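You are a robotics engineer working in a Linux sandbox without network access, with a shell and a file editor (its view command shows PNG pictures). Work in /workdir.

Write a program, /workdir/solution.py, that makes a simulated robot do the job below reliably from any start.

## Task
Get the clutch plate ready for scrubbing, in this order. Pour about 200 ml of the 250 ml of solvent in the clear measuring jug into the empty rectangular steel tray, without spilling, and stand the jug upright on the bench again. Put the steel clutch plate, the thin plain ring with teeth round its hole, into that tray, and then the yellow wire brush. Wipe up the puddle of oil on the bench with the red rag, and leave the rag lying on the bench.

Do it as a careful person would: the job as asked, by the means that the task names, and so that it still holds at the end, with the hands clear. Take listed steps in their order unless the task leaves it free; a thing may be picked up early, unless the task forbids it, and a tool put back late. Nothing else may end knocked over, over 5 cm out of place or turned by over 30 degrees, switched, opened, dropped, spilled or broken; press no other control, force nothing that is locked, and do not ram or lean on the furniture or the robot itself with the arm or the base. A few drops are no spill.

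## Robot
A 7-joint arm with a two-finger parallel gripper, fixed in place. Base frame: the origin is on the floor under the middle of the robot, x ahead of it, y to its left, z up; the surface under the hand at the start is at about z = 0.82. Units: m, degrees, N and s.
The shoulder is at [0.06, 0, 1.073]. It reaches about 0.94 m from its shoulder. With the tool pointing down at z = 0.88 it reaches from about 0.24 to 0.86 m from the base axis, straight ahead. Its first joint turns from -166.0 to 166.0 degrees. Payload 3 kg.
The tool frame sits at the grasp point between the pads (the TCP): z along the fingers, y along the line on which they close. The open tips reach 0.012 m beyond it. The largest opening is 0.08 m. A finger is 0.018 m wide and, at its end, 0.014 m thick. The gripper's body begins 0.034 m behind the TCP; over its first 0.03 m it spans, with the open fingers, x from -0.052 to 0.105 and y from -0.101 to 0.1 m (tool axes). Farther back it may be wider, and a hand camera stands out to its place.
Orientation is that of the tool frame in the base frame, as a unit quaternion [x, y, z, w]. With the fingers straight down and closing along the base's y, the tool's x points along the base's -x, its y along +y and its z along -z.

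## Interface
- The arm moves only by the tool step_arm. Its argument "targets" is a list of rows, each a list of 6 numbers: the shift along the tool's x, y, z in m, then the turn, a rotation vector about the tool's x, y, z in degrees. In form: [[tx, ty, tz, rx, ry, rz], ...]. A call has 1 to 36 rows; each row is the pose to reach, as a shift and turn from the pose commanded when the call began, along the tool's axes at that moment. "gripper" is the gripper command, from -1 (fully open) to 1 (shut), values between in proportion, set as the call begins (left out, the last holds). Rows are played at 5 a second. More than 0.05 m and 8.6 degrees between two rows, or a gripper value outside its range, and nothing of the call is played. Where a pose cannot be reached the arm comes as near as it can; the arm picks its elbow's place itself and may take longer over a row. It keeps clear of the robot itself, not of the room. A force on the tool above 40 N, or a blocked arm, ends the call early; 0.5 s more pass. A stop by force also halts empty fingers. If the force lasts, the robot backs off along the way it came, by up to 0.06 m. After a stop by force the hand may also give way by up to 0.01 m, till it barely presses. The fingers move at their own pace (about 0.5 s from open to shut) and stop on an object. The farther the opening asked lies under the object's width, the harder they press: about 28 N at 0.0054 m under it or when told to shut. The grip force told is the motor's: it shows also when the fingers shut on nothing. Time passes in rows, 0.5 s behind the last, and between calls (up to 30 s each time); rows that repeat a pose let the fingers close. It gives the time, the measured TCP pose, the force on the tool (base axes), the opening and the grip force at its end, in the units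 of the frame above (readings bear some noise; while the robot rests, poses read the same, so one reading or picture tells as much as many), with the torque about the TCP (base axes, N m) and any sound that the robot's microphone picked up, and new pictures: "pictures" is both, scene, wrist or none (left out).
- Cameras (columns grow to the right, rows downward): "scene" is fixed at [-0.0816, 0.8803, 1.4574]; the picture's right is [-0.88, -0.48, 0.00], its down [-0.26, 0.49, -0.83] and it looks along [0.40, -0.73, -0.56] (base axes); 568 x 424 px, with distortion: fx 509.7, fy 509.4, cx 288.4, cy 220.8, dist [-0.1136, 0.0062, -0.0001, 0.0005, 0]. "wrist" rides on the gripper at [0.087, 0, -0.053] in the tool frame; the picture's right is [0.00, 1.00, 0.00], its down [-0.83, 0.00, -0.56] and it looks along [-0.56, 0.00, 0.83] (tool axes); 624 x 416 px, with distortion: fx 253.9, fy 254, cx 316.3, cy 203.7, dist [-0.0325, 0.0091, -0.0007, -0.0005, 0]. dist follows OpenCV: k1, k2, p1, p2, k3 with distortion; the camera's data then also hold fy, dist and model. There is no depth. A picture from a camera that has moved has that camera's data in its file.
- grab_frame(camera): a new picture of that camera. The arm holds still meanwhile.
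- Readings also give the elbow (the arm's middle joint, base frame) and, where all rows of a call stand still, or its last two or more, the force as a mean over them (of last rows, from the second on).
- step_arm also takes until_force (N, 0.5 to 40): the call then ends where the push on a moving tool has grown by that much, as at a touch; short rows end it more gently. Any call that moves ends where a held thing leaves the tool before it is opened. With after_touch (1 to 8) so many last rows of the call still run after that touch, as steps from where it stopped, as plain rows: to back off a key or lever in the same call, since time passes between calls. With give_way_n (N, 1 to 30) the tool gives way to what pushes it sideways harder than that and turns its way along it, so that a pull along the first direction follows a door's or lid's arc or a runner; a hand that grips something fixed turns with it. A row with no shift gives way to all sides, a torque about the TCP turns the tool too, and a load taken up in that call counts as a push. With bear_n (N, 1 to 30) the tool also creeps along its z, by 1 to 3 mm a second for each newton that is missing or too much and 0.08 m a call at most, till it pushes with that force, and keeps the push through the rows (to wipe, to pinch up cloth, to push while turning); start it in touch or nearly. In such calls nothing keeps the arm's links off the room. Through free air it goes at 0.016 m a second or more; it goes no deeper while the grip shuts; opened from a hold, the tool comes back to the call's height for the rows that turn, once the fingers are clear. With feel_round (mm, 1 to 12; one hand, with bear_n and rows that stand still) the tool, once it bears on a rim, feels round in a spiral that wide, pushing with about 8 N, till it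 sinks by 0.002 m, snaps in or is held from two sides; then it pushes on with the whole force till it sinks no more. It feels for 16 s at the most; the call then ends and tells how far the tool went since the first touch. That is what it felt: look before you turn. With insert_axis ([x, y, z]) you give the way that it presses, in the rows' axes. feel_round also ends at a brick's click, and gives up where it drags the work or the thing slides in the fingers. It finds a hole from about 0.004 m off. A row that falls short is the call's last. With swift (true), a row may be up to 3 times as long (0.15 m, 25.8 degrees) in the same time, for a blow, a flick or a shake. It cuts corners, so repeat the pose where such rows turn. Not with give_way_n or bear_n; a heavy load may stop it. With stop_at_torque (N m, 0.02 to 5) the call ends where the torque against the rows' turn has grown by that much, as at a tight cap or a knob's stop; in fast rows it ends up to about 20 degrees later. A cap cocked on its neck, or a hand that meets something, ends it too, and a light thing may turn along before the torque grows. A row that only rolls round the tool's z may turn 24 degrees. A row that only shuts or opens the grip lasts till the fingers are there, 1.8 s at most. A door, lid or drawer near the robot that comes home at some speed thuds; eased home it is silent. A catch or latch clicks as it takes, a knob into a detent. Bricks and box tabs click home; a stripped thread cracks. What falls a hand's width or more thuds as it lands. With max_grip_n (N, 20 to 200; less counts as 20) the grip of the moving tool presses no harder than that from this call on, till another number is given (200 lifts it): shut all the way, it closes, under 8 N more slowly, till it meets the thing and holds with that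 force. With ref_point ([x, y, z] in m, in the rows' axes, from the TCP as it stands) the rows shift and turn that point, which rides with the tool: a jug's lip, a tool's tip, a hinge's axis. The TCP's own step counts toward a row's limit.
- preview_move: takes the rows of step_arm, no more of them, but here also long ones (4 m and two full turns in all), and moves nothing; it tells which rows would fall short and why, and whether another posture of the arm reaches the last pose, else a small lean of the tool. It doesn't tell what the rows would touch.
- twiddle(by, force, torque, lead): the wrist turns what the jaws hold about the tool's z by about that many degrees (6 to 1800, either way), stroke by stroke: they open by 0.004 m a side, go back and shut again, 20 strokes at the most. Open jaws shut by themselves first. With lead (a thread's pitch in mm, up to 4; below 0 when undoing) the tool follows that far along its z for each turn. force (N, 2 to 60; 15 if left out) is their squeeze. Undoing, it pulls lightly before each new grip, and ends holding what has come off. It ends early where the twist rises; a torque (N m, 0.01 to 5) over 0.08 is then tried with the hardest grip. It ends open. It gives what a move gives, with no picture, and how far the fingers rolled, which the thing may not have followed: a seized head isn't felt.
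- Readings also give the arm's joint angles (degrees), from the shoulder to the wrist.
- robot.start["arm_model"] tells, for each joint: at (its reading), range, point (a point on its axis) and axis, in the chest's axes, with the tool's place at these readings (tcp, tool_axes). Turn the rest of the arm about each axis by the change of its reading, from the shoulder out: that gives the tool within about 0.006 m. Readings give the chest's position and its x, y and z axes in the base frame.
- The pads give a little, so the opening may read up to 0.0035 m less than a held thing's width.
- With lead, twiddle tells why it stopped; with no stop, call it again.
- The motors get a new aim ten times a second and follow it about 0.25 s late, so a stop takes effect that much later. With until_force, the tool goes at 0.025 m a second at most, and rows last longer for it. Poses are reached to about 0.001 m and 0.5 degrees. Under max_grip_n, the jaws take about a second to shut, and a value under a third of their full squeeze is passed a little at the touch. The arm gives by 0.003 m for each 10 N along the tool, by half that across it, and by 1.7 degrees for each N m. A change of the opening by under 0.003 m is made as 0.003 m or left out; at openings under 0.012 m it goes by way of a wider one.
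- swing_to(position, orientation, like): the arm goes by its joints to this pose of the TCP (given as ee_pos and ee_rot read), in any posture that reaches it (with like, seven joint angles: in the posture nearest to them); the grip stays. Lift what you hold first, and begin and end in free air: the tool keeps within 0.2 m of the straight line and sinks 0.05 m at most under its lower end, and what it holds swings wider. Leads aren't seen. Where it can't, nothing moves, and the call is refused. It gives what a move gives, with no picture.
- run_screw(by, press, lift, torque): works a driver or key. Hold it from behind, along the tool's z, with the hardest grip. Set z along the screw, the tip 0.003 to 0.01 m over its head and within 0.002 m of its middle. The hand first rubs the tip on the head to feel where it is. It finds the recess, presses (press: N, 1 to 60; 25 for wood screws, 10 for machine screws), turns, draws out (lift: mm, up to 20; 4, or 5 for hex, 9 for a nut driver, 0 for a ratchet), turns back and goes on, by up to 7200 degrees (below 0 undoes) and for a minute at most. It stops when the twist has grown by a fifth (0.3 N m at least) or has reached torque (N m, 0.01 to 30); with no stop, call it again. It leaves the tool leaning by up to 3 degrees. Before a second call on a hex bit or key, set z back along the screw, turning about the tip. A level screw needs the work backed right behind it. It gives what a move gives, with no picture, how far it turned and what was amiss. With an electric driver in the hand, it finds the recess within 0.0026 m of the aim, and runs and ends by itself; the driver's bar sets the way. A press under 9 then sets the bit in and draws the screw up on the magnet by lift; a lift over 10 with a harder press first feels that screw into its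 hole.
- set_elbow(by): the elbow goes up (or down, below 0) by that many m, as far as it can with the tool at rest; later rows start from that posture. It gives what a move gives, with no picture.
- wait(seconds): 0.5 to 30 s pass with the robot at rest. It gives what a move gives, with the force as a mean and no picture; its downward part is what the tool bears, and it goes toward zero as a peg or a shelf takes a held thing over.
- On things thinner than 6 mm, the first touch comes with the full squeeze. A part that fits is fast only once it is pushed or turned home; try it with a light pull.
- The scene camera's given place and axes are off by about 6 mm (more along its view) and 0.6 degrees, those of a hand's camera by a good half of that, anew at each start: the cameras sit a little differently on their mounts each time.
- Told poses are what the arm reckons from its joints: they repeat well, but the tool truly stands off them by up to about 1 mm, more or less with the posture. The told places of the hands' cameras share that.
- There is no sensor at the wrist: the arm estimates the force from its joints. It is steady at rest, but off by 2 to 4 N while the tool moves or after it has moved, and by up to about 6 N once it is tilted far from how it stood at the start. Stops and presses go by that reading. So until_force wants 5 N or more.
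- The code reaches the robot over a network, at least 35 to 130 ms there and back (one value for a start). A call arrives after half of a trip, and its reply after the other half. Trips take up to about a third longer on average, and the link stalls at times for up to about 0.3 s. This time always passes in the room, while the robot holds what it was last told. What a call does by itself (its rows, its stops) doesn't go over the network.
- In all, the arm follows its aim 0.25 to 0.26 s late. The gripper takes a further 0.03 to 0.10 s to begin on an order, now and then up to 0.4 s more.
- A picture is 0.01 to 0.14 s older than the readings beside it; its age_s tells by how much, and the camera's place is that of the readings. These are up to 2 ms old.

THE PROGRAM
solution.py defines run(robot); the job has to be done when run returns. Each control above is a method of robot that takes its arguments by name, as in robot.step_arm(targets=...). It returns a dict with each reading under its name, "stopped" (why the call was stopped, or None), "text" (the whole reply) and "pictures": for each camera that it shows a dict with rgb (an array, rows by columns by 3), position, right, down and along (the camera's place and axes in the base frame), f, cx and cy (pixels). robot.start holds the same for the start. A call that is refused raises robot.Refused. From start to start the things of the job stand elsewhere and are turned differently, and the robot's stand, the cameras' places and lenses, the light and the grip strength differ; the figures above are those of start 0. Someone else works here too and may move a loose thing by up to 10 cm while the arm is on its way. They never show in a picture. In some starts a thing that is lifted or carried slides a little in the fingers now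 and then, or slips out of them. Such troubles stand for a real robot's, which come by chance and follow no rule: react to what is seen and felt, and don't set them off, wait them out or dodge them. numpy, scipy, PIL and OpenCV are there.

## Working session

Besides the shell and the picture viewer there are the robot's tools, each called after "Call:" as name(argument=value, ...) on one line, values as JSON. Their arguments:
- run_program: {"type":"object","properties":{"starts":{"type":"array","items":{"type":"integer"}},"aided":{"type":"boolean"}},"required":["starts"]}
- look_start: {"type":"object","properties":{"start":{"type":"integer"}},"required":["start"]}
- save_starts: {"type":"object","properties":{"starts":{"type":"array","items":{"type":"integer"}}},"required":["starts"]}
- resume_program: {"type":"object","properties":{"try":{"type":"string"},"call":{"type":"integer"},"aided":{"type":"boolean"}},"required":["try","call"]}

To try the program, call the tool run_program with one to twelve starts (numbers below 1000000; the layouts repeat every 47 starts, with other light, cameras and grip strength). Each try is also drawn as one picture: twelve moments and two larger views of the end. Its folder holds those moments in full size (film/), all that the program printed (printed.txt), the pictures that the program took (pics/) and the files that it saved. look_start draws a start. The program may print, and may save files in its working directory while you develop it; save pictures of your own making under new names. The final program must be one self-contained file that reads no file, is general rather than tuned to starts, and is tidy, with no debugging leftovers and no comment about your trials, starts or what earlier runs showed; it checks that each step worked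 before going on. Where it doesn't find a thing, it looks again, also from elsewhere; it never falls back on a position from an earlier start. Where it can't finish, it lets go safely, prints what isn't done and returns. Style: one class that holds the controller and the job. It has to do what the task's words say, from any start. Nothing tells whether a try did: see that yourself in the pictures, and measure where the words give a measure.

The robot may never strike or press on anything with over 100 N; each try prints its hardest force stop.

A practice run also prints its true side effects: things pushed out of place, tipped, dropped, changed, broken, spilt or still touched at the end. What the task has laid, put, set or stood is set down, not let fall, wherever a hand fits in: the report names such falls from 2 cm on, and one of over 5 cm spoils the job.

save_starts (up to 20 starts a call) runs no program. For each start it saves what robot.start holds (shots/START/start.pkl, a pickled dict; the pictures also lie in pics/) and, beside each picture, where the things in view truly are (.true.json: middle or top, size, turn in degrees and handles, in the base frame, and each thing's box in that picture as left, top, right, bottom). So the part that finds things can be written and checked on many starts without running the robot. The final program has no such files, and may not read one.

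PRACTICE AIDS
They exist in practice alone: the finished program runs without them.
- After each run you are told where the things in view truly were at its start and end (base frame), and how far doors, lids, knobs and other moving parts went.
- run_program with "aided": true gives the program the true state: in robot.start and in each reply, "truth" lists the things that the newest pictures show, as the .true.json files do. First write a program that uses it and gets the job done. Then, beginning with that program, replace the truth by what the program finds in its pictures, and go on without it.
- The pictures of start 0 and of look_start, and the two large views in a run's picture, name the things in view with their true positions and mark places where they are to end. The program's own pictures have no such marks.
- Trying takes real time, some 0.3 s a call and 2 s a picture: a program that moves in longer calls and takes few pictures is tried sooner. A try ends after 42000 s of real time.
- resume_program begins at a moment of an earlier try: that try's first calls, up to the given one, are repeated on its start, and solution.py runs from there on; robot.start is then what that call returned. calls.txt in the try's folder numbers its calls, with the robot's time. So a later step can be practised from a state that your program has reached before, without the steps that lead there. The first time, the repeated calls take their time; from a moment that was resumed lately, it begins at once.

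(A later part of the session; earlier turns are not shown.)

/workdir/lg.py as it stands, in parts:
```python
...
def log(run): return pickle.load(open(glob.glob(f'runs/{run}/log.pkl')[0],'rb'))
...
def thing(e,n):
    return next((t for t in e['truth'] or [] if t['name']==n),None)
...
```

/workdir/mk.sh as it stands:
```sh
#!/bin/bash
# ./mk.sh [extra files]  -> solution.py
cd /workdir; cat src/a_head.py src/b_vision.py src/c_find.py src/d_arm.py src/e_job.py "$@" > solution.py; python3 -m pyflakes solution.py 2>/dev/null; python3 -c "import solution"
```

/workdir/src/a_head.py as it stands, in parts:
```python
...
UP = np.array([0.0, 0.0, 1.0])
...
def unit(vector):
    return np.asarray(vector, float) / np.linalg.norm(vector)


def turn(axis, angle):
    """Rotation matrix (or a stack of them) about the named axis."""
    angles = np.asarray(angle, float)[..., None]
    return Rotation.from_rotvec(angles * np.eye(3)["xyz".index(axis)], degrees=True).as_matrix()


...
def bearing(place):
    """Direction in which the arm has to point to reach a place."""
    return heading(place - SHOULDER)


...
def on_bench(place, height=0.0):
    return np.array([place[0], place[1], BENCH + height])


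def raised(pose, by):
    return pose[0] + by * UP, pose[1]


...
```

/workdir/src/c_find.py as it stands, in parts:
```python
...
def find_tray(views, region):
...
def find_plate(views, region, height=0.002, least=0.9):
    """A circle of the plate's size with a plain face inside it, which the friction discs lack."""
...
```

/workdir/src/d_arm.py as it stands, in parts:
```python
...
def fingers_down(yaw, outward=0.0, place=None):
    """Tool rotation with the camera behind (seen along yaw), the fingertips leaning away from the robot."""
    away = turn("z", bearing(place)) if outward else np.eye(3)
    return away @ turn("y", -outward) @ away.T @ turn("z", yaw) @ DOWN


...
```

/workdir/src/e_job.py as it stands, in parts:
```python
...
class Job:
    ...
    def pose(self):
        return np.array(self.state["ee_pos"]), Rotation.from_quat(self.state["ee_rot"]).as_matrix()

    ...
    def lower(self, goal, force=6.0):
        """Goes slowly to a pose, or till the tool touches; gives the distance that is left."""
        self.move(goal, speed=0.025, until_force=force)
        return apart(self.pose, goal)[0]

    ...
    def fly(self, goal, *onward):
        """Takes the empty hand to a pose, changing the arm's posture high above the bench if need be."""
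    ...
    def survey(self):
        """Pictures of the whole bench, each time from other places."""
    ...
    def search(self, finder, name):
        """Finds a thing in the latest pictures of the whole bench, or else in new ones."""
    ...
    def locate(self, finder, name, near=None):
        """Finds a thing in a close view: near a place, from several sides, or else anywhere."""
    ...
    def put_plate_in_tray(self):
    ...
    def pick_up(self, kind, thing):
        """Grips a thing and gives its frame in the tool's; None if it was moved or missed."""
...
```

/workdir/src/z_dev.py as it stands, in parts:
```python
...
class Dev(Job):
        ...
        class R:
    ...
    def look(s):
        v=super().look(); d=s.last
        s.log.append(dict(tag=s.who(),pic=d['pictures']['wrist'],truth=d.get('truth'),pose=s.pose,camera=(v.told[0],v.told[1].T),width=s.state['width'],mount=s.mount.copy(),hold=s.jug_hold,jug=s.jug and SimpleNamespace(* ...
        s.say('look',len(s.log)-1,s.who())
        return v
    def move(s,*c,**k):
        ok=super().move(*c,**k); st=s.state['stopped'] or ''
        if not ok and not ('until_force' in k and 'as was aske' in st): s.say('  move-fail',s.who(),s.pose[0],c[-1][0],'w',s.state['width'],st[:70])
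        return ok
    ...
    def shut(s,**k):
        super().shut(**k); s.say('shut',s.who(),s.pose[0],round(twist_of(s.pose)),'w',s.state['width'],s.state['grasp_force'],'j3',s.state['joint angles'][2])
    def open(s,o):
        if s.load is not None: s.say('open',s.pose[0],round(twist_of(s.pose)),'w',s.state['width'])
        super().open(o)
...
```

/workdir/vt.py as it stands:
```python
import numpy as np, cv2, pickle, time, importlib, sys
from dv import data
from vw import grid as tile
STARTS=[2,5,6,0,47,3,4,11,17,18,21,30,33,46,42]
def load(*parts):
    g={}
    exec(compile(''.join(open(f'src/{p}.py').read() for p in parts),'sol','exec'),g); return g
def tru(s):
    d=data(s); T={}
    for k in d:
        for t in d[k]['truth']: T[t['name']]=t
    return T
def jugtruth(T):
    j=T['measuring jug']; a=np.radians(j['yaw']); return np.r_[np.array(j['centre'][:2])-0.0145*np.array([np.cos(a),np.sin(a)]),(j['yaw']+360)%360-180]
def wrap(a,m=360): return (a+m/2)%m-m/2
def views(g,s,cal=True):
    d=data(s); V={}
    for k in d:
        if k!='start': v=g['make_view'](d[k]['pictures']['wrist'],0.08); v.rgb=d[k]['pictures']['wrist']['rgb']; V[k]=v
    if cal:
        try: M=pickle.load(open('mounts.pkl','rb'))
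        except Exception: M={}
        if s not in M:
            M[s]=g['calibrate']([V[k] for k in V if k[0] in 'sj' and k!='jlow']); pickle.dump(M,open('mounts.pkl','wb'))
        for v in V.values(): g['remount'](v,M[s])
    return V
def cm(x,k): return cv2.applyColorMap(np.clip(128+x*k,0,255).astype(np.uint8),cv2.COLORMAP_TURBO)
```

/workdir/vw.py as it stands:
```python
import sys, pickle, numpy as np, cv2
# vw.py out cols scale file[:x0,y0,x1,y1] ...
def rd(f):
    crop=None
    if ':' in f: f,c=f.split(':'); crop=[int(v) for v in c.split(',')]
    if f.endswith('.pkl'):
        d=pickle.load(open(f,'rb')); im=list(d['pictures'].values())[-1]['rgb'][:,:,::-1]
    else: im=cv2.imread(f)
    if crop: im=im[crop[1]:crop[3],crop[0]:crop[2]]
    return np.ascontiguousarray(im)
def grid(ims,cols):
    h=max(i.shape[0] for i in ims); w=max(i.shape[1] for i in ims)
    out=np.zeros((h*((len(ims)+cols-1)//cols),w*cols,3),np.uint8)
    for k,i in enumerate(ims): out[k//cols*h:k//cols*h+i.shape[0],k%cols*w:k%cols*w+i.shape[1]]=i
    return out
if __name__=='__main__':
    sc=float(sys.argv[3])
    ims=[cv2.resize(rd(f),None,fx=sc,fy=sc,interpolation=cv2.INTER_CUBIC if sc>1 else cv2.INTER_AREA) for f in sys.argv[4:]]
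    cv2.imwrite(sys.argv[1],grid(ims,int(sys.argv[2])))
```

```bash
cd /workdir && cat > tmp/x2.py <<'E'
class X(Dev):
    def put_in_tray(s,kind):
        near=None
        for n in range(4):
            hold=s.pick_up(kind,s.locate(kind.find,kind.name,near)); out=[]
            if hold:
                p0=s.pose; t0=s.state['time_s']; d=turn('z',-45)[:,0]
                for k,(a,h) in enumerate(((0,0),(0,.04),(-.1,.04),(0,.04),(-.1,.04),(0,.04),(0,0))):
                    ok=s.move((p0[0]+a*d+h*UP,p0[1]),speed=.18); s.look(); t=[t for t in s.log[-1]['truth'] if t['name']=='steel clutch plate']
                    if not ok: out.append('LOST %.1fs'%(s.state['time_s']-t0)); break
                    out.append('%.0f/%.1f'%((t[0]['centre'][2]-s.pose[0][2])*1e3,s.state['width']*1e3) if t else '?')
                else: s.lower(raised(s.pose,-.035))
            print(n,'F%.0f'%s.state['grasp_force'],*out)
            near=on_bench(s.pose[0]); s.open(kind.opening); s.move(raised(s.pose,.1)); s.open(.08)
    def run(s):
        s.tray=s.search(find_tray,'tray'); s.put_plate_in_tray(); print([t for t in s.log[-1]['truth'] if t['name']=='steel clutch plate'][:1] if 0 else '')
Dev=X
E
./mk.sh src/z_dev.py tmp/x2.py; python3 lg.py 020_start16 4 0.5 17 18 19 20 21 22 23 24; python3 - <<'E'
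from lg import *
L=log('020_start16'); print(thing(L[37],'steel clutch plate')); print(thing(L[18],'measuring jug'))
E
```

```text
{'name': 'steel clutch plate', 'centre': [0.364, -0.672, 0.821], 'size': [0.108, 0.108, 0.002], 'yaw': -43.0, 'tilt': 0, 'foot_top_z': [0.82, 0.822]}
{'name': 'measuring jug', 'centre': [0.432, 0.183, 0.937], 'size': [0.173, 0.12, 0.145], 'yaw': -6.0, 'tilt': 11, 'foot_top_z': [0.849, 1.025], 'handles': [[0.509, 0.175, 0.96]]}
```

View /workdir/tmp/a.png

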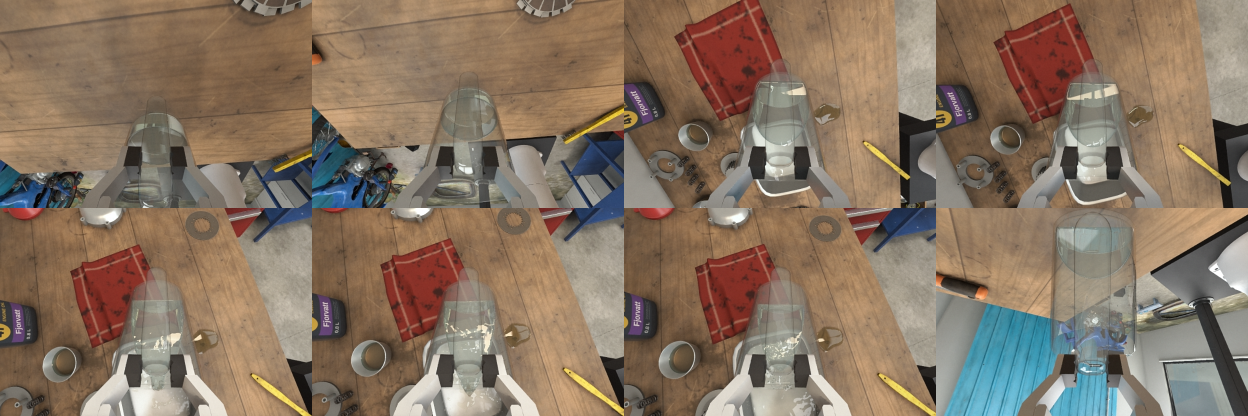

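Call:
run_program(starts=[0,12,14,23,13,24,25,30], aided=true)

```text
start 0: the program ran to its end; ended at 179 s after 153 calls; force stops 0; side effects: none; picture: runs/021_start0/film.png
truly, at the start (base frame, m): measuring jug middle [0.179, 0.419, 0.892], turned -11.0 degrees; wash tray middle [0.587, 0.29, 0.847], turned 135.0 degrees; workbench top top [0.593, 0.338, 0.82], turned -45.0 degrees; steel clutch plate middle [0.653, -0.045, 0.821], turned -7.0 degrees; yellow wire brush middle [0.303, 0.163, 0.826], turned -91.0 degrees; red rag middle [0.806, 0.142, 0.823], its own corners [[0.833, -0.022, 0.821], [0.963, 0.157, 0.821], [0.778, 0.302, 0.821], [0.642, 0.122, 0.821]], 99% lying open; friction disc middle [0.38, 0.508, 0.828], turned 71.0 degrees; friction disc middle [0.378, 0.51, 0.825], turned 58.0 degrees; friction disc middle [0.377, 0.511, 0.822], turned 45.0 degrees
truly, at the end (base frame, m): measuring jug middle [0.179, 0.419, 0.892], turned -11.0 degrees; wash tray middle [0.587, 0.29, 0.847], turned 135.0 degrees; workbench top top [0.593, 0.338, 0.82], turned -45.0 degrees; steel clutch plate middle [0.653, -0.048, 0.821], turned -19.0 degrees; yellow wire brush middle [0.303, 0.163, 0.826], turned -91.0 degrees; red rag middle [0.806, 0.142, 0.823], its own corners [[0.833, -0.022, 0.821], [0.963, 0.157, 0.821], [0.778, 0.302, 0.821], [0.642, 0.122, 0.821]], 99% lying open; sprocket cover middle [1.028, -0.093, 0.834], turned 133.0 degrees; oil dish middle [0.812, 0.359, 0.838], turned 45.0 degrees
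truly, parts that move: right workbench drawer slides from 0 (shut) to 545 (open) mm: 0 at the start, 0 to 0 on the way, 0 at the end
0 F28 -12/30.0 -11/30.0 -12/30.0 -11/30.0 -11/30.0 -11/30.0 -12/30.0
1 F28 -11/28.6 -11/28.6 -11/28.6 -11/28.6 -10/28.6 -10/28.6 -11/28.6
2 F28 -12/28.6 -11/28.6 -12/28.6 -11/28.6 -11/28.6 -11/28.6 -11/28.6
3 F28 -12/28.6 -11/28.6 -11/28.6 -11/28.6 -11/28.6 -11/28.6 -12/28.6

start 12: the program ran to its end; ended at 148 s after 129 calls; force stops 0; side effects: none; picture: runs/021_start12/film.png
truly, at the start (base frame, m): measuring jug middle [0.12, 0.458, 0.892], turned -175.0 degrees; wash tray middle [0.587, 0.29, 0.847], turned 135.0 degrees; workbench top top [0.593, 0.338, 0.82], turned -45.0 degrees; steel clutch plate middle [0.605, -0.028, 0.821], turned 179.0 degrees; yellow wire brush middle [0.253, 0.212, 0.826], turned 166.0 degrees; red rag middle [0.806, 0.142, 0.823], its own corners [[0.833, -0.022, 0.821], [0.963, 0.157, 0.821], [0.778, 0.302, 0.821], [0.642, 0.122, 0.821]], 99% lying open
truly, at the end (base frame, m): measuring jug middle [0.12, 0.458, 0.892], turned -175.0 degrees; wash tray middle [0.587, 0.29, 0.847], turned 135.0 degrees; workbench top top [0.593, 0.338, 0.82], turned -45.0 degrees; steel clutch plate middle [0.596, -0.016, 0.821], turned 179.0 degrees; yellow wire brush middle [0.253, 0.212, 0.826], turned 166.0 degrees; red rag middle [0.806, 0.142, 0.823], its own corners [[0.833, -0.022, 0.821], [0.963, 0.157, 0.821], [0.778, 0.302, 0.821], [0.642, 0.122, 0.821]], 99% lying open; clutch hub middle [0.67, 0.416, 0.837], turned 45.0 degrees; oil dish middle [0.812, 0.359, 0.838], turned 45.0 degrees
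0 F20
1 F31 -11/29.6 -11/29.6 -11/29.6 -11/29.6 -12/29.6 -11/29.6 -12/29.6
2 F31 -12/29.6 -11/29.6 -11/29.6 -12/29.6 -11/29.6 -12/29.6 -11/29.6
3 F31 -11/29.6 -11/29.6 -11/29.6 -11/29.6 -11/29.6 -11/29.6 -12/29.6

start 14: the program ran to its end; ended at 161 s after 147 calls; force stops 0; side effects: steel plate was dropped, not set down; steel clutch plate was let fall 5 cm into its place; picture: runs/021_start14/film.png
truly, at the start (base frame, m): measuring jug middle [0.182, 0.412, 0.892], turned -137.0 degrees; wash tray middle [0.587, 0.29, 0.847], turned 135.0 degrees; workbench top top [0.593, 0.338, 0.82], turned -45.0 degrees; steel clutch plate middle [0.585, -0.051, 0.821], turned -42.0 degrees; yellow wire brush middle [0.302, 0.186, 0.826], turned -157.0 degrees; red rag middle [0.806, 0.142, 0.823], its own corners [[0.833, -0.021, 0.821], [0.962, 0.157, 0.821], [0.778, 0.302, 0.821], [0.642, 0.122, 0.821]], 99% lying open; friction disc middle [0.38, 0.508, 0.828], turned 71.0 degrees; friction disc middle [0.378, 0.51, 0.825], turned 58.0 degrees; friction disc middle [0.377, 0.511, 0.822], turned 45.0 degrees; clutch basket middle [0.483, 0.631, 0.84], turned 45.0 degrees; degreaser spray trigger middle [0.564, 0.791, 1.0], turned to -0.0 degrees (shut 0.0, open 20.0)
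truly, at the end (base frame, m): measuring jug middle [0.182, 0.412, 0.892], turned -137.0 degrees; wash tray middle [0.587, 0.29, 0.847], turned 135.0 degrees; workbench top top [0.593, 0.338, 0.82], turned -45.0 degrees; steel clutch plate middle [0.559, 0.023, 0.821], turned 37.0 degrees; red rag middle [0.806, 0.142, 0.823], its own corners [[0.833, -0.021, 0.821], [0.962, 0.157, 0.821], [0.778, 0.302, 0.821], [0.642, 0.122, 0.821]], 99% lying open; oil dish middle [0.812, 0.359, 0.838], turned 45.0 degrees; clutch hub middle [0.67, 0.416, 0.837], turned 45.0 degrees
truly, parts that move: degreaser spray trigger turns from 0 (shut) to 20 (open) degrees: -0 at the start, -0 to -0 on the way, -0 at the end; right workbench drawer slides from 0 (shut) to 545 (open) mm: 0 at the start, 0 to 0 on the way, 0 at the end
0 F20 -11/29.9 -11/29.9 -12/29.9 -12/29.9 -12/29.9 LOST 8.3s
1 F25 -11/28.8 -11/28.8 -12/28.8 -12/28.8 -12/29.0 -11/29.0 -12/29.0
2 F25 -11/28.8 -11/28.8 -11/28.8 -12/28.8 -12/28.8 -11/28.8 -12/28.8
3 F25 -11/29.0 -11/29.0 -11/29.0 -11/29.0 -12/29.0 -12/29.0 -11/29.0

start 23: the program ran to its end; ended at 126 s after 90 calls; force stops 0; side effects: none; picture: runs/021_start23/film.png
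truly, at the start (base frame, m): measuring jug middle [0.294, 0.334, 0.892], turned 42.0 degrees; wash tray middle [0.587, 0.29, 0.847], turned 135.0 degrees; workbench top top [0.593, 0.338, 0.82], turned -45.0 degrees; steel clutch plate middle [0.634, -0.012, 0.821], turned -118.0 degrees; yellow wire brush middle [0.395, 0.131, 0.826], turned -59.0 degrees; red rag middle [0.806, 0.142, 0.823], its own corners [[0.833, -0.022, 0.821], [0.963, 0.157, 0.821], [0.778, 0.302, 0.821], [0.642, 0.122, 0.821]], 99% lying open; friction disc middle [0.38, 0.508, 0.828], turned 71.0 degrees
truly, at the end (base frame, m): measuring jug middle [0.294, 0.334, 0.892], turned 42.0 degrees; wash tray middle [0.587, 0.29, 0.847], turned 135.0 degrees; workbench top top [0.593, 0.338, 0.82], turned -45.0 degrees; steel clutch plate middle [0.629, -0.022, 0.821], turned -132.0 degrees; yellow wire brush middle [0.395, 0.131, 0.826], turned -59.0 degrees; red rag middle [0.806, 0.142, 0.823], its own corners [[0.833, -0.022, 0.821], [0.963, 0.157, 0.821], [0.778, 0.302, 0.821], [0.642, 0.122, 0.821]], 99% lying open; oil dish middle [0.812, 0.359, 0.838], turned 45.0 degrees; clutch hub middle [0.67, 0.416, 0.837], turned 45.0 degrees
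truly, parts that move: right workbench drawer slides from 0 (shut) to 545 (open) mm: 0 at the start, 0 to 0 on the way, 0 at the end
0 F26 -12/28.9 -12/28.9 -12/28.9 -12/28.9 -12/28.9 -11/28.9 -12/28.9
1 F18
2 F19
3 F13

start 13: the program ran to its end; ended at 158 s after 144 calls; force stops 0; side effects: none; picture: runs/021_start13/film.png
truly, at the start (base frame, m): measuring jug middle [0.131, 0.453, 0.892], turned -142.0 degrees; wash tray middle [0.587, 0.29, 0.847], turned 135.0 degrees; workbench top top [0.593, 0.338, 0.82], turned -45.0 degrees; steel clutch plate middle [0.563, -0.048, 0.821], turned 157.0 degrees; yellow wire brush middle [0.254, 0.314, 0.826], turned 176.0 degrees; red rag middle [0.806, 0.142, 0.823], its own corners [[0.833, -0.021, 0.821], [0.962, 0.157, 0.821], [0.778, 0.302, 0.821], [0.642, 0.122, 0.821]], 99% lying open
truly, at the end (base frame, m): measuring jug middle [0.131, 0.453, 0.892], turned -142.0 degrees; wash tray middle [0.587, 0.29, 0.847], turned 135.0 degrees; workbench top top [0.593, 0.338, 0.82], turned -45.0 degrees; steel clutch plate middle [0.557, -0.039, 0.821], turned 162.0 degrees; yellow wire brush middle [0.254, 0.314, 0.826], turned 176.0 degrees; red rag middle [0.806, 0.142, 0.823], its own corners [[0.833, -0.021, 0.821], [0.962, 0.157, 0.821], [0.778, 0.302, 0.821], [0.642, 0.122, 0.821]], 99% lying open
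truly, parts that move: right workbench drawer slides from 0 (shut) to 545 (open) mm: 0 at the start, 0 to 0 on the way, 0 at the end
0 F26 -12/29.6 -12/29.6 -12/29.6 -12/29.6 -12/29.6 -12/29.6 -12/29.6
1 F27 -12/29.6 -12/29.6 -12/29.6 -12/29.6 -12/29.6 -13/29.6 -12/29.6
2 F21
3 F27 -13/29.2 -12/29.2 -13/29.2 -13/29.2 -12/29.2 -13/29.2 -13/29.2

start 24: the program ran to its end; ended at 160 s after 138 calls; force stops 0; side effects: steel plate was dropped, not set down; steel clutch plate was let fall 7 cm into its place; picture: runs/021_start24/film.png
truly, at the start (base frame, m): measuring jug middle [0.265, 0.372, 0.892], turned -154.0 degrees; wash tray middle [0.622, 0.325, 0.847], turned 135.0 degrees; workbench top top [0.628, 0.373, 0.82], turned -45.0 degrees; steel clutch plate middle [0.651, -0.09, 0.821], turned -48.0 degrees; yellow wire brush middle [0.442, 0.252, 0.826], turned 4.0 degrees; red rag middle [0.841, 0.177, 0.823], its own corners [[0.868, 0.014, 0.821], [0.998, 0.192, 0.821], [0.813, 0.338, 0.821], [0.677, 0.158, 0.821]], 99% lying open
truly, at the end (base frame, m): measuring jug middle [0.265, 0.372, 0.892], turned -154.0 degrees; wash tray middle [0.622, 0.325, 0.847], turned 135.0 degrees; workbench top top [0.628, 0.373, 0.82], turned -45.0 degrees; steel clutch plate middle [0.65, -0.075, 0.821], turned -55.0 degrees; yellow wire brush middle [0.442, 0.252, 0.826], turned 4.0 degrees; red rag middle [0.841, 0.177, 0.823], its own corners [[0.868, 0.014, 0.821], [0.998, 0.192, 0.821], [0.813, 0.338, 0.821], [0.677, 0.158, 0.821]], 99% lying open
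0 F20 -11/29.1 LOST 1.9s
1 F32 -12/28.6 -12/28.6 -11/28.6 -11/28.6 -11/28.6 -12/28.6 -12/28.6
2 F32 -12/28.6 -11/28.6 -12/28.6 -11/28.6 -12/28.6 -11/28.6 -11/28.6
3 F25 -11/28.6 -11/28.6 -10/28.6 LOST 5.8s

start 25: the program ran to its end; ended at 159 s after 136 calls; force stops 0; side effects: steel plate was dropped, not set down; steel clutch plate was let fall 6 cm into its place; picture: runs/021_start25/film.png
truly, at the start (base frame, m): measuring jug middle [0.125, 0.481, 0.892], turned 122.0 degrees; wash tray middle [0.552, 0.325, 0.847], turned 135.0 degrees; workbench top top [0.557, 0.373, 0.82], turned -45.0 degrees; steel clutch plate middle [0.542, -0.091, 0.821], turned -60.0 degrees; yellow wire brush middle [0.277, 0.182, 0.826], turned -38.0 degrees; red rag middle [0.771, 0.177, 0.823], its own corners [[0.798, 0.014, 0.821], [0.927, 0.192, 0.821], [0.743, 0.338, 0.821], [0.606, 0.158, 0.821]], 99% lying open
truly, at the end (base frame, m): measuring jug middle [0.125, 0.481, 0.892], turned 122.0 degrees; wash tray middle [0.552, 0.325, 0.847], turned 135.0 degrees; workbench top top [0.557, 0.373, 0.82], turned -45.0 degrees; steel clutch plate middle [0.47, -0.009, 0.821], turned -64.0 degrees; yellow wire brush middle [0.277, 0.182, 0.826], turned -38.0 degrees; red rag middle [0.771, 0.177, 0.823], its own corners [[0.798, 0.014, 0.821], [0.927, 0.192, 0.821], [0.743, 0.338, 0.821], [0.606, 0.158, 0.821]], 99% lying open
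0 F36 -11/28.9 -11/28.9 -12/28.9 -11/28.9 -12/28.9 -11/28.9 -12/28.9
1 F36 -11/29.1 -11/29.1 -11/29.1 -11/29.1 -11/29.1 -11/29.1 -11/29.1
2 F36 -11/29.1 -11/29.1 -11/29.1 -11/29.1 -11/29.1 -11/29.1 -12/29.1
3 F26 -11/29.2 -11/29.2 -11/29.2 -12/29.1 LOST 7.3s

start 30: the program ran to its end; ended at 174 s after 153 calls; force stops 1, the hardest at 40 N; side effects: none; picture: runs/021_start30/film.png
truly, at the start (base frame, m): measuring jug middle [0.26, 0.208, 0.892], turned 155.0 degrees; wash tray middle [0.587, 0.29, 0.847], turned 135.0 degrees; workbench top top [0.593, 0.338, 0.82], turned -45.0 degrees; steel clutch plate middle [0.437, 0.018, 0.821], turned -69.0 degrees; yellow wire brush middle [0.345, 0.31, 0.826], turned 128.0 degrees; red rag middle [0.806, 0.142, 0.823], its own corners [[0.833, -0.022, 0.821], [0.963, 0.157, 0.821], [0.778, 0.302, 0.821], [0.642, 0.122, 0.821]], 99% lying open; friction disc middle [0.38, 0.508, 0.828], turned 71.0 degrees; friction disc middle [0.378, 0.51, 0.825], turned 58.0 degrees; friction disc middle [0.377, 0.511, 0.822], turned 45.0 degrees; clutch hub middle [0.67, 0.416, 0.837], turned 45.0 degrees
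truly, at the end (base frame, m): measuring jug middle [0.26, 0.208, 0.892], turned 155.0 degrees; wash tray middle [0.587, 0.29, 0.847], turned 135.0 degrees; workbench top top [0.593, 0.338, 0.82], turned -45.0 degrees; steel clutch plate middle [0.439, 0.021, 0.821], turned -71.0 degrees; yellow wire brush middle [0.345, 0.31, 0.826], turned 128.0 degrees; red rag middle [0.806, 0.142, 0.823], its own corners [[0.833, -0.022, 0.821], [0.963, 0.157, 0.821], [0.778, 0.302, 0.821], [0.642, 0.122, 0.821]], 99% lying open
0 F21 -11/29.7 -11/29.7 -11/29.7 -12/29.7 -11/29.7 -11/29.7 -11/29.7
1 F21 -12/29.7 -11/29.7 -12/29.7 -11/29.7 -12/29.7 -11/29.7 -11/29.7
2 F21 -11/29.7 -11/29.7 -11/29.7 -11/29.7 -11/29.7 -12/29.7 -12/29.7
3 F21 -11/29.7 -11/29.7 -11/29.7 -11/29.7 -11/29.7 -11/29.7 -12/29.7
```

```bash
cd /workdir
for s in 12 13 23 30; do echo == $s; grep -v ' look ' runs/021_start$s/events.txt | sed 's/put_plate_in_tray\/put_in_tray\///; s/the commanded pose is//' | cut -c1-190; done; head -c 1500 runs/021_start23/calls.txt | tail -c 600
```

```text
== 12
   43 shut pick_up [0.574, 0.001, 0.832] 45 w 0.03 31.8 j3 4.1
   44   move-fail pick_up [0.574, 0.001, 0.847] [0.574, 0.001, 0.862] w 0.0 stopped in row 3: the held thing left the tool;  
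   44 open [0.574, 0.001, 0.847] 45 w 0.0
   64 shut pick_up [0.572, 0.004, 0.832] 44 w 0.03 31.6 j3 1.6
   78 open [0.573, 0.005, 0.832] 44 w 0.03
   97 shut pick_up [0.57, 0.007, 0.832] 44 w 0.03 31.0 j3 2.0
  111 open [0.571, 0.008, 0.832] 44 w 0.03
  130 shut pick_up [0.568, 0.011, 0.832] 44 w 0.03 31.2 j3 1.9
  144 open [0.569, 0.01, 0.832] 44 w 0.03
== 13
   43 shut pick_up [0.535, -0.018, 0.833] 47 w 0.03 26.7 j3 2.1
   57 open [0.536, -0.017, 0.833] 47 w 0.03
   80 shut pick_up [0.535, -0.014, 0.833] 47 w 0.03 26.5 j3 1.3
   94 open [0.535, -0.013, 0.833] 46 w 0.03
  116 shut pick_up [0.532, -0.011, 0.833] 47 w 0.029 26.3 j3 0.8
  117   move-fail pick_up [0.532, -0.011, 0.848] [0.532, -0.011, 0.863] w 0.0 stopped in row 3: the held thing left the tool;  
  117 open [0.532, -0.011, 0.848] 46 w 0.0
  139 shut pick_up [0.532, -0.011, 0.833] 46 w 0.029 27.0 j3 0.4
  154 open [0.532, -0.011, 0.833] 46 w 0.029
== 23
   44 shut pick_up [0.606, 0.012, 0.832] 44 w 0.029 26.0 j3 9.5
   60 open [0.605, 0.013, 0.833] 44 w 0.029
   79 shut pick_up [0.602, 0.008, 0.832] 44 w 0.03 26.3 j3 8.2
   80   move-fail pick_up [0.602, 0.009, 0.846] [0.602, 0.008, 0.862] w 0.0 stopped in row 3: the held thing left the tool;  
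   80 open [0.602, 0.009, 0.846] 44 w 0.0
  100 shut pick_up [0.6, 0.007, 0.833] 44 w 0.03 26.1 j3 7.7
  100   move-fail pick_up [0.6, 0.007, 0.848] [0.6, 0.007, 0.863] w 0.0 stopped in row 3: the held thing left the tool;  
  100 open [0.6, 0.007, 0.848] 44 w 0.0
  120 shut pick_up [0.599, 0.006, 0.833] 44 w 0.03 26.0 j3 7.3
  121   move-fail pick_up [0.598, 0.006, 0.852] [0.599, 0.006, 0.863] w 0.0 stopped in row 4: the held thing left the tool;  
  121 open [0.598, 0.006, 0.852] 44 w 0.0
== 30
   40   move-fail pick_up/lower [0.464, -0.009, 0.832] [0.464, -0.008, 0.829] w 0.046 stopped in row 9: the force on the tool passed its limit at 40 N (the 
   42 shut pick_up [0.464, -0.009, 0.832] 46 w 0.03 21.1 j3 1.6
   56 open [0.465, -0.008, 0.832] 46 w 0.03
   79 shut pick_up [0.466, -0.007, 0.832] 46 w 0.03 21.2 j3 -0.9
   94 open [0.466, -0.006, 0.832] 46 w 0.03
  117 shut pick_up [0.466, -0.006, 0.832] 46 w 0.03 21.0 j3 -0.5
  132 open [0.466, -0.005, 0.832] 46 w 0.03
  155 shut pick_up [0.466, -0.005, 0.832] 46 w 0.03 21.3 j3 -1.6
  169 open [0.466, -0.006, 0.832] 46 w 0.03
6 61.0 s step_arm
47 62.4 s step_arm
48 63.9 s step_arm
49 64.0 s preview_move
50 67.6 s step_arm
51 67.8 s grab_frame
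52 68.2 s preview_move
53 71.9 s step_arm
54 72.0 s grab_frame
55 73.5 s step_arm
56 74.9 s step_arm
57 77.3 s step_arm
58 79.2 s step_arm
59 80.1 s step_arm
60 81.5 s step_arm
61 83.0 s step_arm
62 84.4 s step_arm
63 84.5 s preview_move
64 88.1 s step_arm
65 88.3 s grab_frame
66 88.5 s preview_move
67 92.2 s step_arm
68 92.3 s grab_frame
69 93.8 s step_arm
70 95.2 s step_arm
71 97.7 s step_arm
72 99.5 s step_arm
73 100.5 s step_arm
74 101.9 s step_arm
75 103.3 s step_arm
76 1
```

```bash
cd /workdir && cat > t25.py <<'E'
from lg import *
import glob
def frame(e):
    "true jug frame from truth centre, handle point"
    j=thing(e,'measuring jug')
    if not j or 'handles' not in j: return None
    return np.array(j['centre']),np.array(j['handles'][0]),j['tilt']
for d in sorted(glob.glob('runs/019_*')+glob.glob('runs/020_*')):
    L=log(d[5:]); out=[]; ref=None
    for i,e in enumerate(L):
        tag=e['tag']
        if not tag.startswith('pour_solvent') or not (tag.endswith('take_jug') or tag.endswith('check_jug')): continue
        f=frame(e)
        if f is None: out.append('?'); continue
        c,h=[(x-e['pose'][0])@e['pose'][1] for x in f[:2]]
        u=unit((c-h)[[0,2]]); n=np.array([-u[1],u[0]])
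        if tag.endswith('take_jug'):
            ref=np.array([-h[[0,2]]@u,-h[[0,2]]@n]); out.append('|'); continue
        now=np.array([-h[[0,2]]@u,-h[[0,2]]@n])   # TCP in the jug's own axes
        out.append('%.0f'%(np.linalg.norm(now-ref)*1e3))
    print(d[5:],'F%.0f'%max(e['force'] for e in L),*out)
E
python3 t25.py
```

```text
019_start0 F28 | 3 3 3 3 3 3 3
019_start17 F38 | 1 1 2 2 1 1 1
019_start19 F21 | 4 4 4 3 3 3 3
019_start25 F37 | 0 0 0 1 1 1 1
019_start30 F22 | 4 3 3 3 4 4 4
019_start37 F24 | 3 3 3 3 3 3 3
019_start5 F34 | 1 1 1 2 2 2 1
019_start51 F32 | 1 2 2 1 1 1 1
020_start10 F41 | 15 16 15 15 15 15 15 | 1 1 1 1 0 1 1
020_start12 F31 | 1 2 2 1 1 1 2
020_start13 F27 | 2 4 3 3 3 3 3
020_start14 F26 | 2 3 2 3 2 3 3
020_start15 F36 | 1 2 1 1 1 1 1
020_start16 F24 | | 23 22 22 22 22 22 14 | 2 1 2 1 1 1 1
020_start20 F23 | 3 4 3 4 4 3 4
020_start21 F23 | 4 3 4 5 5 5 3
020_start23 F26 | 3 3 3 2 3 2 2
020_start24 F32 | 1 1 1 1 2 2 2
020_start27 F31 | 2 2 2 2 3 2 2
020_start9 F24 | 4 4 4 4 3 4 4
```

```bash
cd /workdir && cat > tmp/x3.py <<'E'
class X(Dev):
    def run(s):
        s.survey(); s.tray=find_tray(s.views,s.bench); p=find_plate(s.views,s.bench).place; home=p.copy()
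        s.fly((p+.12*UP,fingers_down(bearing(p)+45))); res={}; rng=np.random.default_rng(int(abs(p[0])*1e4))
        for n in range(25):
            s.look(); t=[t for t in s.log[-1]['truth'] if t['name']=='steel clutch plate']
            if not t: print('unseen'); break
            p=on_bench(t[0]['centre']); R=fingers_down(45+rng.uniform(-35,35)); g=(p-.04*R[:,1]+.012*UP,R)
            s.open(.046); s.move(raised(g,.012)); s.lower(raised(g,-.003)); z0=s.pose[0][2]
            v=('plain','bear8','bear20','up.4','bear8soft')[n%5]; F=20 if 'soft' in v else 200
            if v=='up.4': s.state=s.robot.step_arm(targets=[[0,0,-.0004,0,0,0]]*2)
            if 'bear' in v:
                b=20 if '20' in v else 8
                s.state=s.robot.step_arm(targets=[[0]*6]*4,bear_n=b); s.shut(bear_n=b,max_grip_n=F)
            else: s.shut(max_grip_n=F)
            z1,w=s.pose[0][2],s.state['width']; r='ok'
            a=(s.pose[0]+.025*UP,s.pose[1])
            if not s.move(a,speed=.05): r='LIFT'
            else:
                d=turn('z',-45)[:,0]*.06; b=(home-.04*R[:,1]+.037*UP,R)
                if not (s.move((a[0]+d,R),(a[0]-d,R),speed=.2) and s.move((a[0]+d,R),(a[0]-d,R),b,speed=.2)): r='LATE'
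                else: s.move(raised(b,-.024),speed=.08)
            res.setdefault(v,[]).append('%s(%.1f,%.1f,%.1f)'%(r,(z0-.832)*1e3,(z1-.832)*1e3,w*1e3))
            s.open(.046); s.move((home+.12*UP,fingers_down(bearing(home)+45)))
        for v in res: print(v,*res[v])
Dev=X
E
./mk.sh src/z_dev.py tmp/x3.py
```

```text
(no output)
```

Call:
run_program(starts=[12,23,13,24,25,14], aided=true)

```text
start 12: the program ran to its end; ended at 474 s after 316 calls; force stops 3, the hardest at 40 N; side effects: none; picture: runs/022_start12/film.png
truly, at the start (base frame, m): measuring jug middle [0.12, 0.458, 0.892], turned -175.0 degrees; wash tray middle [0.587, 0.29, 0.847], turned 135.0 degrees; workbench top top [0.593, 0.338, 0.82], turned -45.0 degrees; steel clutch plate middle [0.605, -0.028, 0.821], turned 179.0 degrees; yellow wire brush middle [0.253, 0.212, 0.826], turned 166.0 degrees; red rag middle [0.806, 0.142, 0.823], its own corners [[0.833, -0.022, 0.821], [0.963, 0.157, 0.821], [0.778, 0.302, 0.821], [0.642, 0.122, 0.821]], 99% lying open
truly, at the end (base frame, m): measuring jug middle [0.12, 0.458, 0.892], turned -175.0 degrees; wash tray middle [0.587, 0.29, 0.847], turned 135.0 degrees; workbench top top [0.593, 0.338, 0.82], turned -45.0 degrees; steel clutch plate middle [0.604, -0.027, 0.821], turned -169.0 degrees; yellow wire brush middle [0.253, 0.212, 0.826], turned 166.0 degrees; red rag middle [0.806, 0.142, 0.823], its own corners [[0.833, -0.022, 0.821], [0.963, 0.157, 0.821], [0.778, 0.302, 0.821], [0.642, 0.122, 0.821]], 99% lying open; sprocket cover middle [1.028, -0.093, 0.834], turned 133.0 degrees
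plain ok(0.1,0.0,28.7) LIFT(0.3,0.3,28.3) ok(0.2,0.2,28.6) ok(0.4,0.4,29.8) ok(0.3,0.3,28.7)
bear8 ok(0.5,0.2,29.6) ok(0.2,0.2,29.5) ok(0.4,0.4,30.0) ok(0.2,0.2,28.7) ok(0.6,0.3,28.7)
bear20 ok(0.5,0.3,28.9) ok(0.6,0.4,30.2) ok(0.4,0.4,35.7) ok(0.1,0.2,38.0) ok(0.4,0.2,28.7)
up.4 ok(0.5,0.4,28.7) ok(0.2,0.3,28.7) ok(0.3,0.3,28.5) ok(0.3,0.3,28.5) LIFT(0.3,0.3,28.9)
bear8soft ok(0.3,0.1,30.3) ok(0.4,0.2,28.9) ok(0.5,0.3,28.9) ok(0.3,0.1,28.9) ok(0.3,0.2,28.9)

start 23: the program ran to its end; ended at 462 s after 299 calls; force stops 3, the hardest at 40 N; side effects: none; picture: runs/022_start23/film.png
truly, at the start (base frame, m): measuring jug middle [0.294, 0.334, 0.892], turned 42.0 degrees; wash tray middle [0.587, 0.29, 0.847], turned 135.0 degrees; workbench top top [0.593, 0.338, 0.82], turned -45.0 degrees; steel clutch plate middle [0.634, -0.012, 0.821], turned -118.0 degrees; yellow wire brush middle [0.395, 0.131, 0.826], turned -59.0 degrees; red rag middle [0.806, 0.142, 0.823], its own corners [[0.833, -0.022, 0.821], [0.963, 0.157, 0.821], [0.778, 0.302, 0.821], [0.642, 0.122, 0.821]], 99% lying open; friction disc middle [0.38, 0.508, 0.828], turned 71.0 degrees
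truly, at the end (base frame, m): measuring jug middle [0.294, 0.334, 0.892], turned 42.0 degrees; wash tray middle [0.587, 0.29, 0.847], turned 135.0 degrees; workbench top top [0.593, 0.338, 0.82], turned -45.0 degrees; steel clutch plate middle [0.626, -0.017, 0.821], turned -86.0 degrees; yellow wire brush middle [0.395, 0.131, 0.826], turned -59.0 degrees; red rag middle [0.806, 0.142, 0.823], its own corners [[0.833, -0.022, 0.821], [0.963, 0.157, 0.821], [0.778, 0.302, 0.821], [0.642, 0.122, 0.821]], 99% lying open; sprocket cover middle [1.028, -0.093, 0.834], turned 133.0 degrees; oil dish middle [0.812, 0.359, 0.838], turned 45.0 degrees; clutch hub middle [0.67, 0.416, 0.837], turned 45.0 degrees
truly, parts that move: right workbench drawer slides from 0 (shut) to 545 (open) mm: 0 at the start, 0 to 0 on the way, 0 at the end
plain LIFT(0.9,0.7,28.7) ok(0.4,0.4,28.9) LIFT(1.0,1.0,28.5) ok(0.6,0.6,29.5) ok(0.8,0.8,29.1)
bear8 ok(0.7,0.7,30.0) ok(0.5,0.6,29.6) ok(0.6,0.6,28.9) ok(0.8,0.8,29.8) ok(0.6,0.7,29.5)
bear20 ok(0.7,0.5,32.7) LIFT(0.5,0.6,29.5) ok(0.6,0.8,32.9) ok(0.8,0.4,29.6) ok(0.5,0.8,40.9)
up.4 ok(0.7,0.6,28.9) LIFT(0.9,0.9,29.1) ok(0.8,0.8,29.3) ok(0.6,0.6,29.5) ok(0.6,0.6,29.1)
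bear8soft ok(0.6,0.6,29.1) LATE(0.8,0.6,29.5) LIFT(0.6,0.6,29.6) ok(0.8,0.6,29.6) LIFT(0.6,0.6,30.0)

start 13: the program ran to its end; ended at 463 s after 307 calls; force stops 1, the hardest at 40 N; side effects: none; picture: runs/022_start13/film.png
truly, at the start (base frame, m): measuring jug middle [0.131, 0.453, 0.892], turned -142.0 degrees; wash tray middle [0.587, 0.29, 0.847], turned 135.0 degrees; workbench top top [0.593, 0.338, 0.82], turned -45.0 degrees; steel clutch plate middle [0.563, -0.048, 0.821], turned 157.0 degrees; yellow wire brush middle [0.254, 0.314, 0.826], turned 176.0 degrees; red rag middle [0.806, 0.142, 0.823], its own corners [[0.833, -0.021, 0.821], [0.962, 0.157, 0.821], [0.778, 0.302, 0.821], [0.642, 0.122, 0.821]], 99% lying open
truly, at the end (base frame, m): measuring jug middle [0.131, 0.453, 0.892], turned -142.0 degrees; wash tray middle [0.587, 0.29, 0.847], turned 135.0 degrees; workbench top top [0.593, 0.338, 0.82], turned -45.0 degrees; steel clutch plate middle [0.562, -0.047, 0.821], turned -179.0 degrees; yellow wire brush middle [0.254, 0.314, 0.826], turned 176.0 degrees; red rag middle [0.806, 0.142, 0.823], its own corners [[0.833, -0.021, 0.821], [0.962, 0.157, 0.821], [0.778, 0.302, 0.821], [0.642, 0.122, 0.821]], 99% lying open
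truly, parts that move: right workbench drawer slides from 0 (shut) to 545 (open) mm: 0 at the start, 0 to 0 on the way, 0 at the end
plain LATE(1.2,1.2,30.0) ok(1.5,1.5,28.6) ok(1.2,1.2,28.6) ok(1.3,1.3,29.6) ok(1.3,1.3,28.8)
bear8 LATE(1.5,1.2,28.8) ok(1.2,1.2,29.4) ok(1.3,1.2,28.8) LATE(1.5,1.4,28.8) ok(1.4,1.4,29.8)
bear20 LATE(1.4,1.2,28.8) ok(1.4,1.2,29.8) LATE(1.4,1.3,28.8) ok(1.4,1.3,28.8) ok(1.2,1.6,42.0)
up.4 ok(1.6,1.6,28.6) ok(1.4,1.3,28.6) LIFT(1.4,1.4,28.8) LATE(1.4,1.4,28.8) ok(1.3,1.3,28.6)
bear8soft ok(1.3,1.3,28.8) LATE(1.3,1.4,28.8) LATE(1.2,1.0,30.0) ok(1.4,1.1,29.8) ok(1.4,1.1,28.8)

start 24: the program ran to its end; ended at 486 s after 307 calls; force stops 0; side effects: none; picture: runs/022_start24/film.png
truly, at the start (base frame, m): measuring jug middle [0.265, 0.372, 0.892], turned -154.0 degrees; wash tray middle [0.622, 0.325, 0.847], turned 135.0 degrees; workbench top top [0.628, 0.373, 0.82], turned -45.0 degrees; steel clutch plate middle [0.651, -0.09, 0.821], turned -48.0 degrees; yellow wire brush middle [0.442, 0.252, 0.826], turned 4.0 degrees; red rag middle [0.841, 0.177, 0.823], its own corners [[0.868, 0.014, 0.821], [0.998, 0.192, 0.821], [0.813, 0.338, 0.821], [0.677, 0.158, 0.821]], 99% lying open
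truly, at the end (base frame, m): measuring jug middle [0.265, 0.372, 0.892], turned -154.0 degrees; wash tray middle [0.622, 0.325, 0.847], turned 135.0 degrees; workbench top top [0.628, 0.373, 0.82], turned -45.0 degrees; steel clutch plate middle [0.653, -0.087, 0.821], turned -57.0 degrees; yellow wire brush middle [0.442, 0.252, 0.826], turned 4.0 degrees; red rag middle [0.841, 0.177, 0.823], its own corners [[0.868, 0.014, 0.821], [0.998, 0.192, 0.821], [0.813, 0.338, 0.821], [0.677, 0.158, 0.821]], 99% lying open; sprocket cover middle [1.063, -0.057, 0.834], turned 133.0 degrees
plain ok(0.4,0.4,29.4) LATE(0.4,0.4,29.1) ok(0.6,0.7,29.4) ok(0.3,0.3,28.8) ok(0.2,0.3,29.1)
bear8 LATE(0.4,0.5,28.8) ok(0.5,0.4,29.4) ok(0.3,0.4,29.4) ok(0.5,0.2,29.4) LATE(0.6,0.1,29.4)
bear20 LIFT(0.3,0.3,29.4) LATE(0.4,0.2,29.4) ok(0.4,0.3,29.4) ok(0.4,0.3,29.4) ok(0.4,0.3,29.4)
up.4 ok(0.5,0.5,29.4) ok(0.3,0.3,29.1) LATE(0.4,0.4,29.4) ok(0.3,0.3,29.1) ok(0.3,0.2,29.4)
bear8soft LATE(0.6,0.3,29.7) ok(0.5,0.5,29.4) ok(0.5,0.5,29.7) ok(0.5,0.3,29.7) LIFT(0.4,0.4,29.1)

start 25: the program ran to its end; ended at 492 s after 314 calls; force stops 6, the hardest at 40 N; side effects: none; picture: runs/022_start25/film.png
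truly, at the start (base frame, m): measuring jug middle [0.125, 0.481, 0.892], turned 122.0 degrees; wash tray middle [0.552, 0.325, 0.847], turned 135.0 degrees; workbench top top [0.557, 0.373, 0.82], turned -45.0 degrees; steel clutch plate middle [0.542, -0.091, 0.821], turned -60.0 degrees; yellow wire brush middle [0.277, 0.182, 0.826], turned -38.0 degrees; red rag middle [0.771, 0.177, 0.823], its own corners [[0.798, 0.014, 0.821], [0.927, 0.192, 0.821], [0.743, 0.338, 0.821], [0.606, 0.158, 0.821]], 99% lying open
truly, at the end (base frame, m): measuring jug middle [0.125, 0.481, 0.892], turned 122.0 degrees; wash tray middle [0.552, 0.325, 0.847], turned 135.0 degrees; workbench top top [0.557, 0.373, 0.82], turned -45.0 degrees; steel clutch plate middle [0.559, -0.105, 0.821], turned -52.0 degrees; yellow wire brush middle [0.277, 0.182, 0.826], turned -38.0 degrees; red rag middle [0.771, 0.177, 0.823], its own corners [[0.798, 0.014, 0.821], [0.927, 0.192, 0.821], [0.743, 0.338, 0.821], [0.606, 0.158, 0.821]], 99% lying open
plain ok(0.4,0.4,29.1) LATE(0.2,0.2,29.1) ok(0.2,0.2,28.9) ok(0.4,0.4,29.1) ok(0.1,0.1,29.4)
bear8 LATE(0.3,0.3,29.0) ok(0.4,0.3,40.4) ok(0.3,0.2,29.5) LATE(0.3,0.2,29.1) ok(0.3,0.2,29.1)
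bear20 ok(0.2,0.4,34.4) ok(0.2,0.4,33.4) ok(0.3,0.4,33.4) ok(0.2,0.6,32.6) ok(0.1,0.1,29.4)
up.4 LATE(0.1,0.1,29.3) ok(0.2,0.2,29.1) ok(0.4,0.4,28.5) ok(0.2,0.2,29.2) ok(0.2,0.2,29.3)
bear8soft ok(0.2,0.3,29.4) ok(0.1,0.0,29.7) ok(0.4,0.2,29.5) LATE(0.1,0.0,29.8) LATE(0.3,0.2,29.8)

start 14: the program ran to its end; ended at 484 s after 319 calls; force stops 5, the hardest at 40 N; side effects: none; picture: runs/022_start14/film.png
truly, at the start (base frame, m): measuring jug middle [0.182, 0.412, 0.892], turned -137.0 degrees; wash tray middle [0.587, 0.29, 0.847], turned 135.0 degrees; workbench top top [0.593, 0.338, 0.82], turned -45.0 degrees; steel clutch plate middle [0.585, -0.051, 0.821], turned -42.0 degrees; yellow wire brush middle [0.302, 0.186, 0.826], turned -157.0 degrees; red rag middle [0.806, 0.142, 0.823], its own corners [[0.833, -0.021, 0.821], [0.962, 0.157, 0.821], [0.778, 0.302, 0.821], [0.642, 0.122, 0.821]], 99% lying open; friction disc middle [0.38, 0.508, 0.828], turned 71.0 degrees; friction disc middle [0.378, 0.51, 0.825], turned 58.0 degrees; friction disc middle [0.377, 0.511, 0.822], turned 45.0 degrees; clutch basket middle [0.483, 0.631, 0.84], turned 45.0 degrees; degreaser spray trigger middle [0.564, 0.791, 1.0], turned to -0.0 degrees (shut 0.0, open 20.0)
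truly, at the end (base frame, m): measuring jug middle [0.182, 0.412, 0.892], turned -137.0 degrees; wash tray middle [0.587, 0.29, 0.847], turned 135.0 degrees; workbench top top [0.593, 0.338, 0.82], turned -45.0 degrees; steel clutch plate middle [0.586, -0.051, 0.821], turned -57.0 degrees; yellow wire brush middle [0.302, 0.186, 0.826], turned -157.0 degrees; red rag middle [0.806, 0.142, 0.823], its own corners [[0.833, -0.021, 0.821], [0.962, 0.157, 0.821], [0.778, 0.302, 0.821], [0.642, 0.122, 0.821]], 99% lying open
truly, parts that move: degreaser spray trigger turns from 0 (shut) to 20 (open) degrees: -0 at the start, -0 to -0 on the way, -0 at the end; right workbench drawer slides from 0 (shut) to 545 (open) mm: 0 at the start, 0 to 0 on the way, 0 at the end
plain ok(0.4,0.3,29.7) ok(0.4,0.4,29.0) ok(0.2,0.2,29.7) ok(0.5,0.3,29.2) ok(0.2,0.1,29.7)
bear8 ok(0.4,0.2,29.2) ok(0.1,0.3,29.2) ok(0.1,0.2,29.2) ok(0.1,0.1,29.2) ok(0.4,0.2,29.2)
bear20 ok(0.2,0.1,39.3) ok(0.4,0.3,36.6) ok(0.2,0.1,35.7) ok(0.3,0.4,39.6) ok(0.3,0.4,38.4)
up.4 ok(0.2,0.2,29.2) ok(0.4,0.3,29.7) ok(0.2,0.1,29.4) ok(0.4,0.3,29.7) ok(0.3,0.3,29.4)
bear8soft ok(0.2,0.4,29.2) ok(0.4,0.3,29.7) LIFT(0.2,0.2,29.4) ok(0.3,0.1,29.4) ok(0.3,0.1,29.7)
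```

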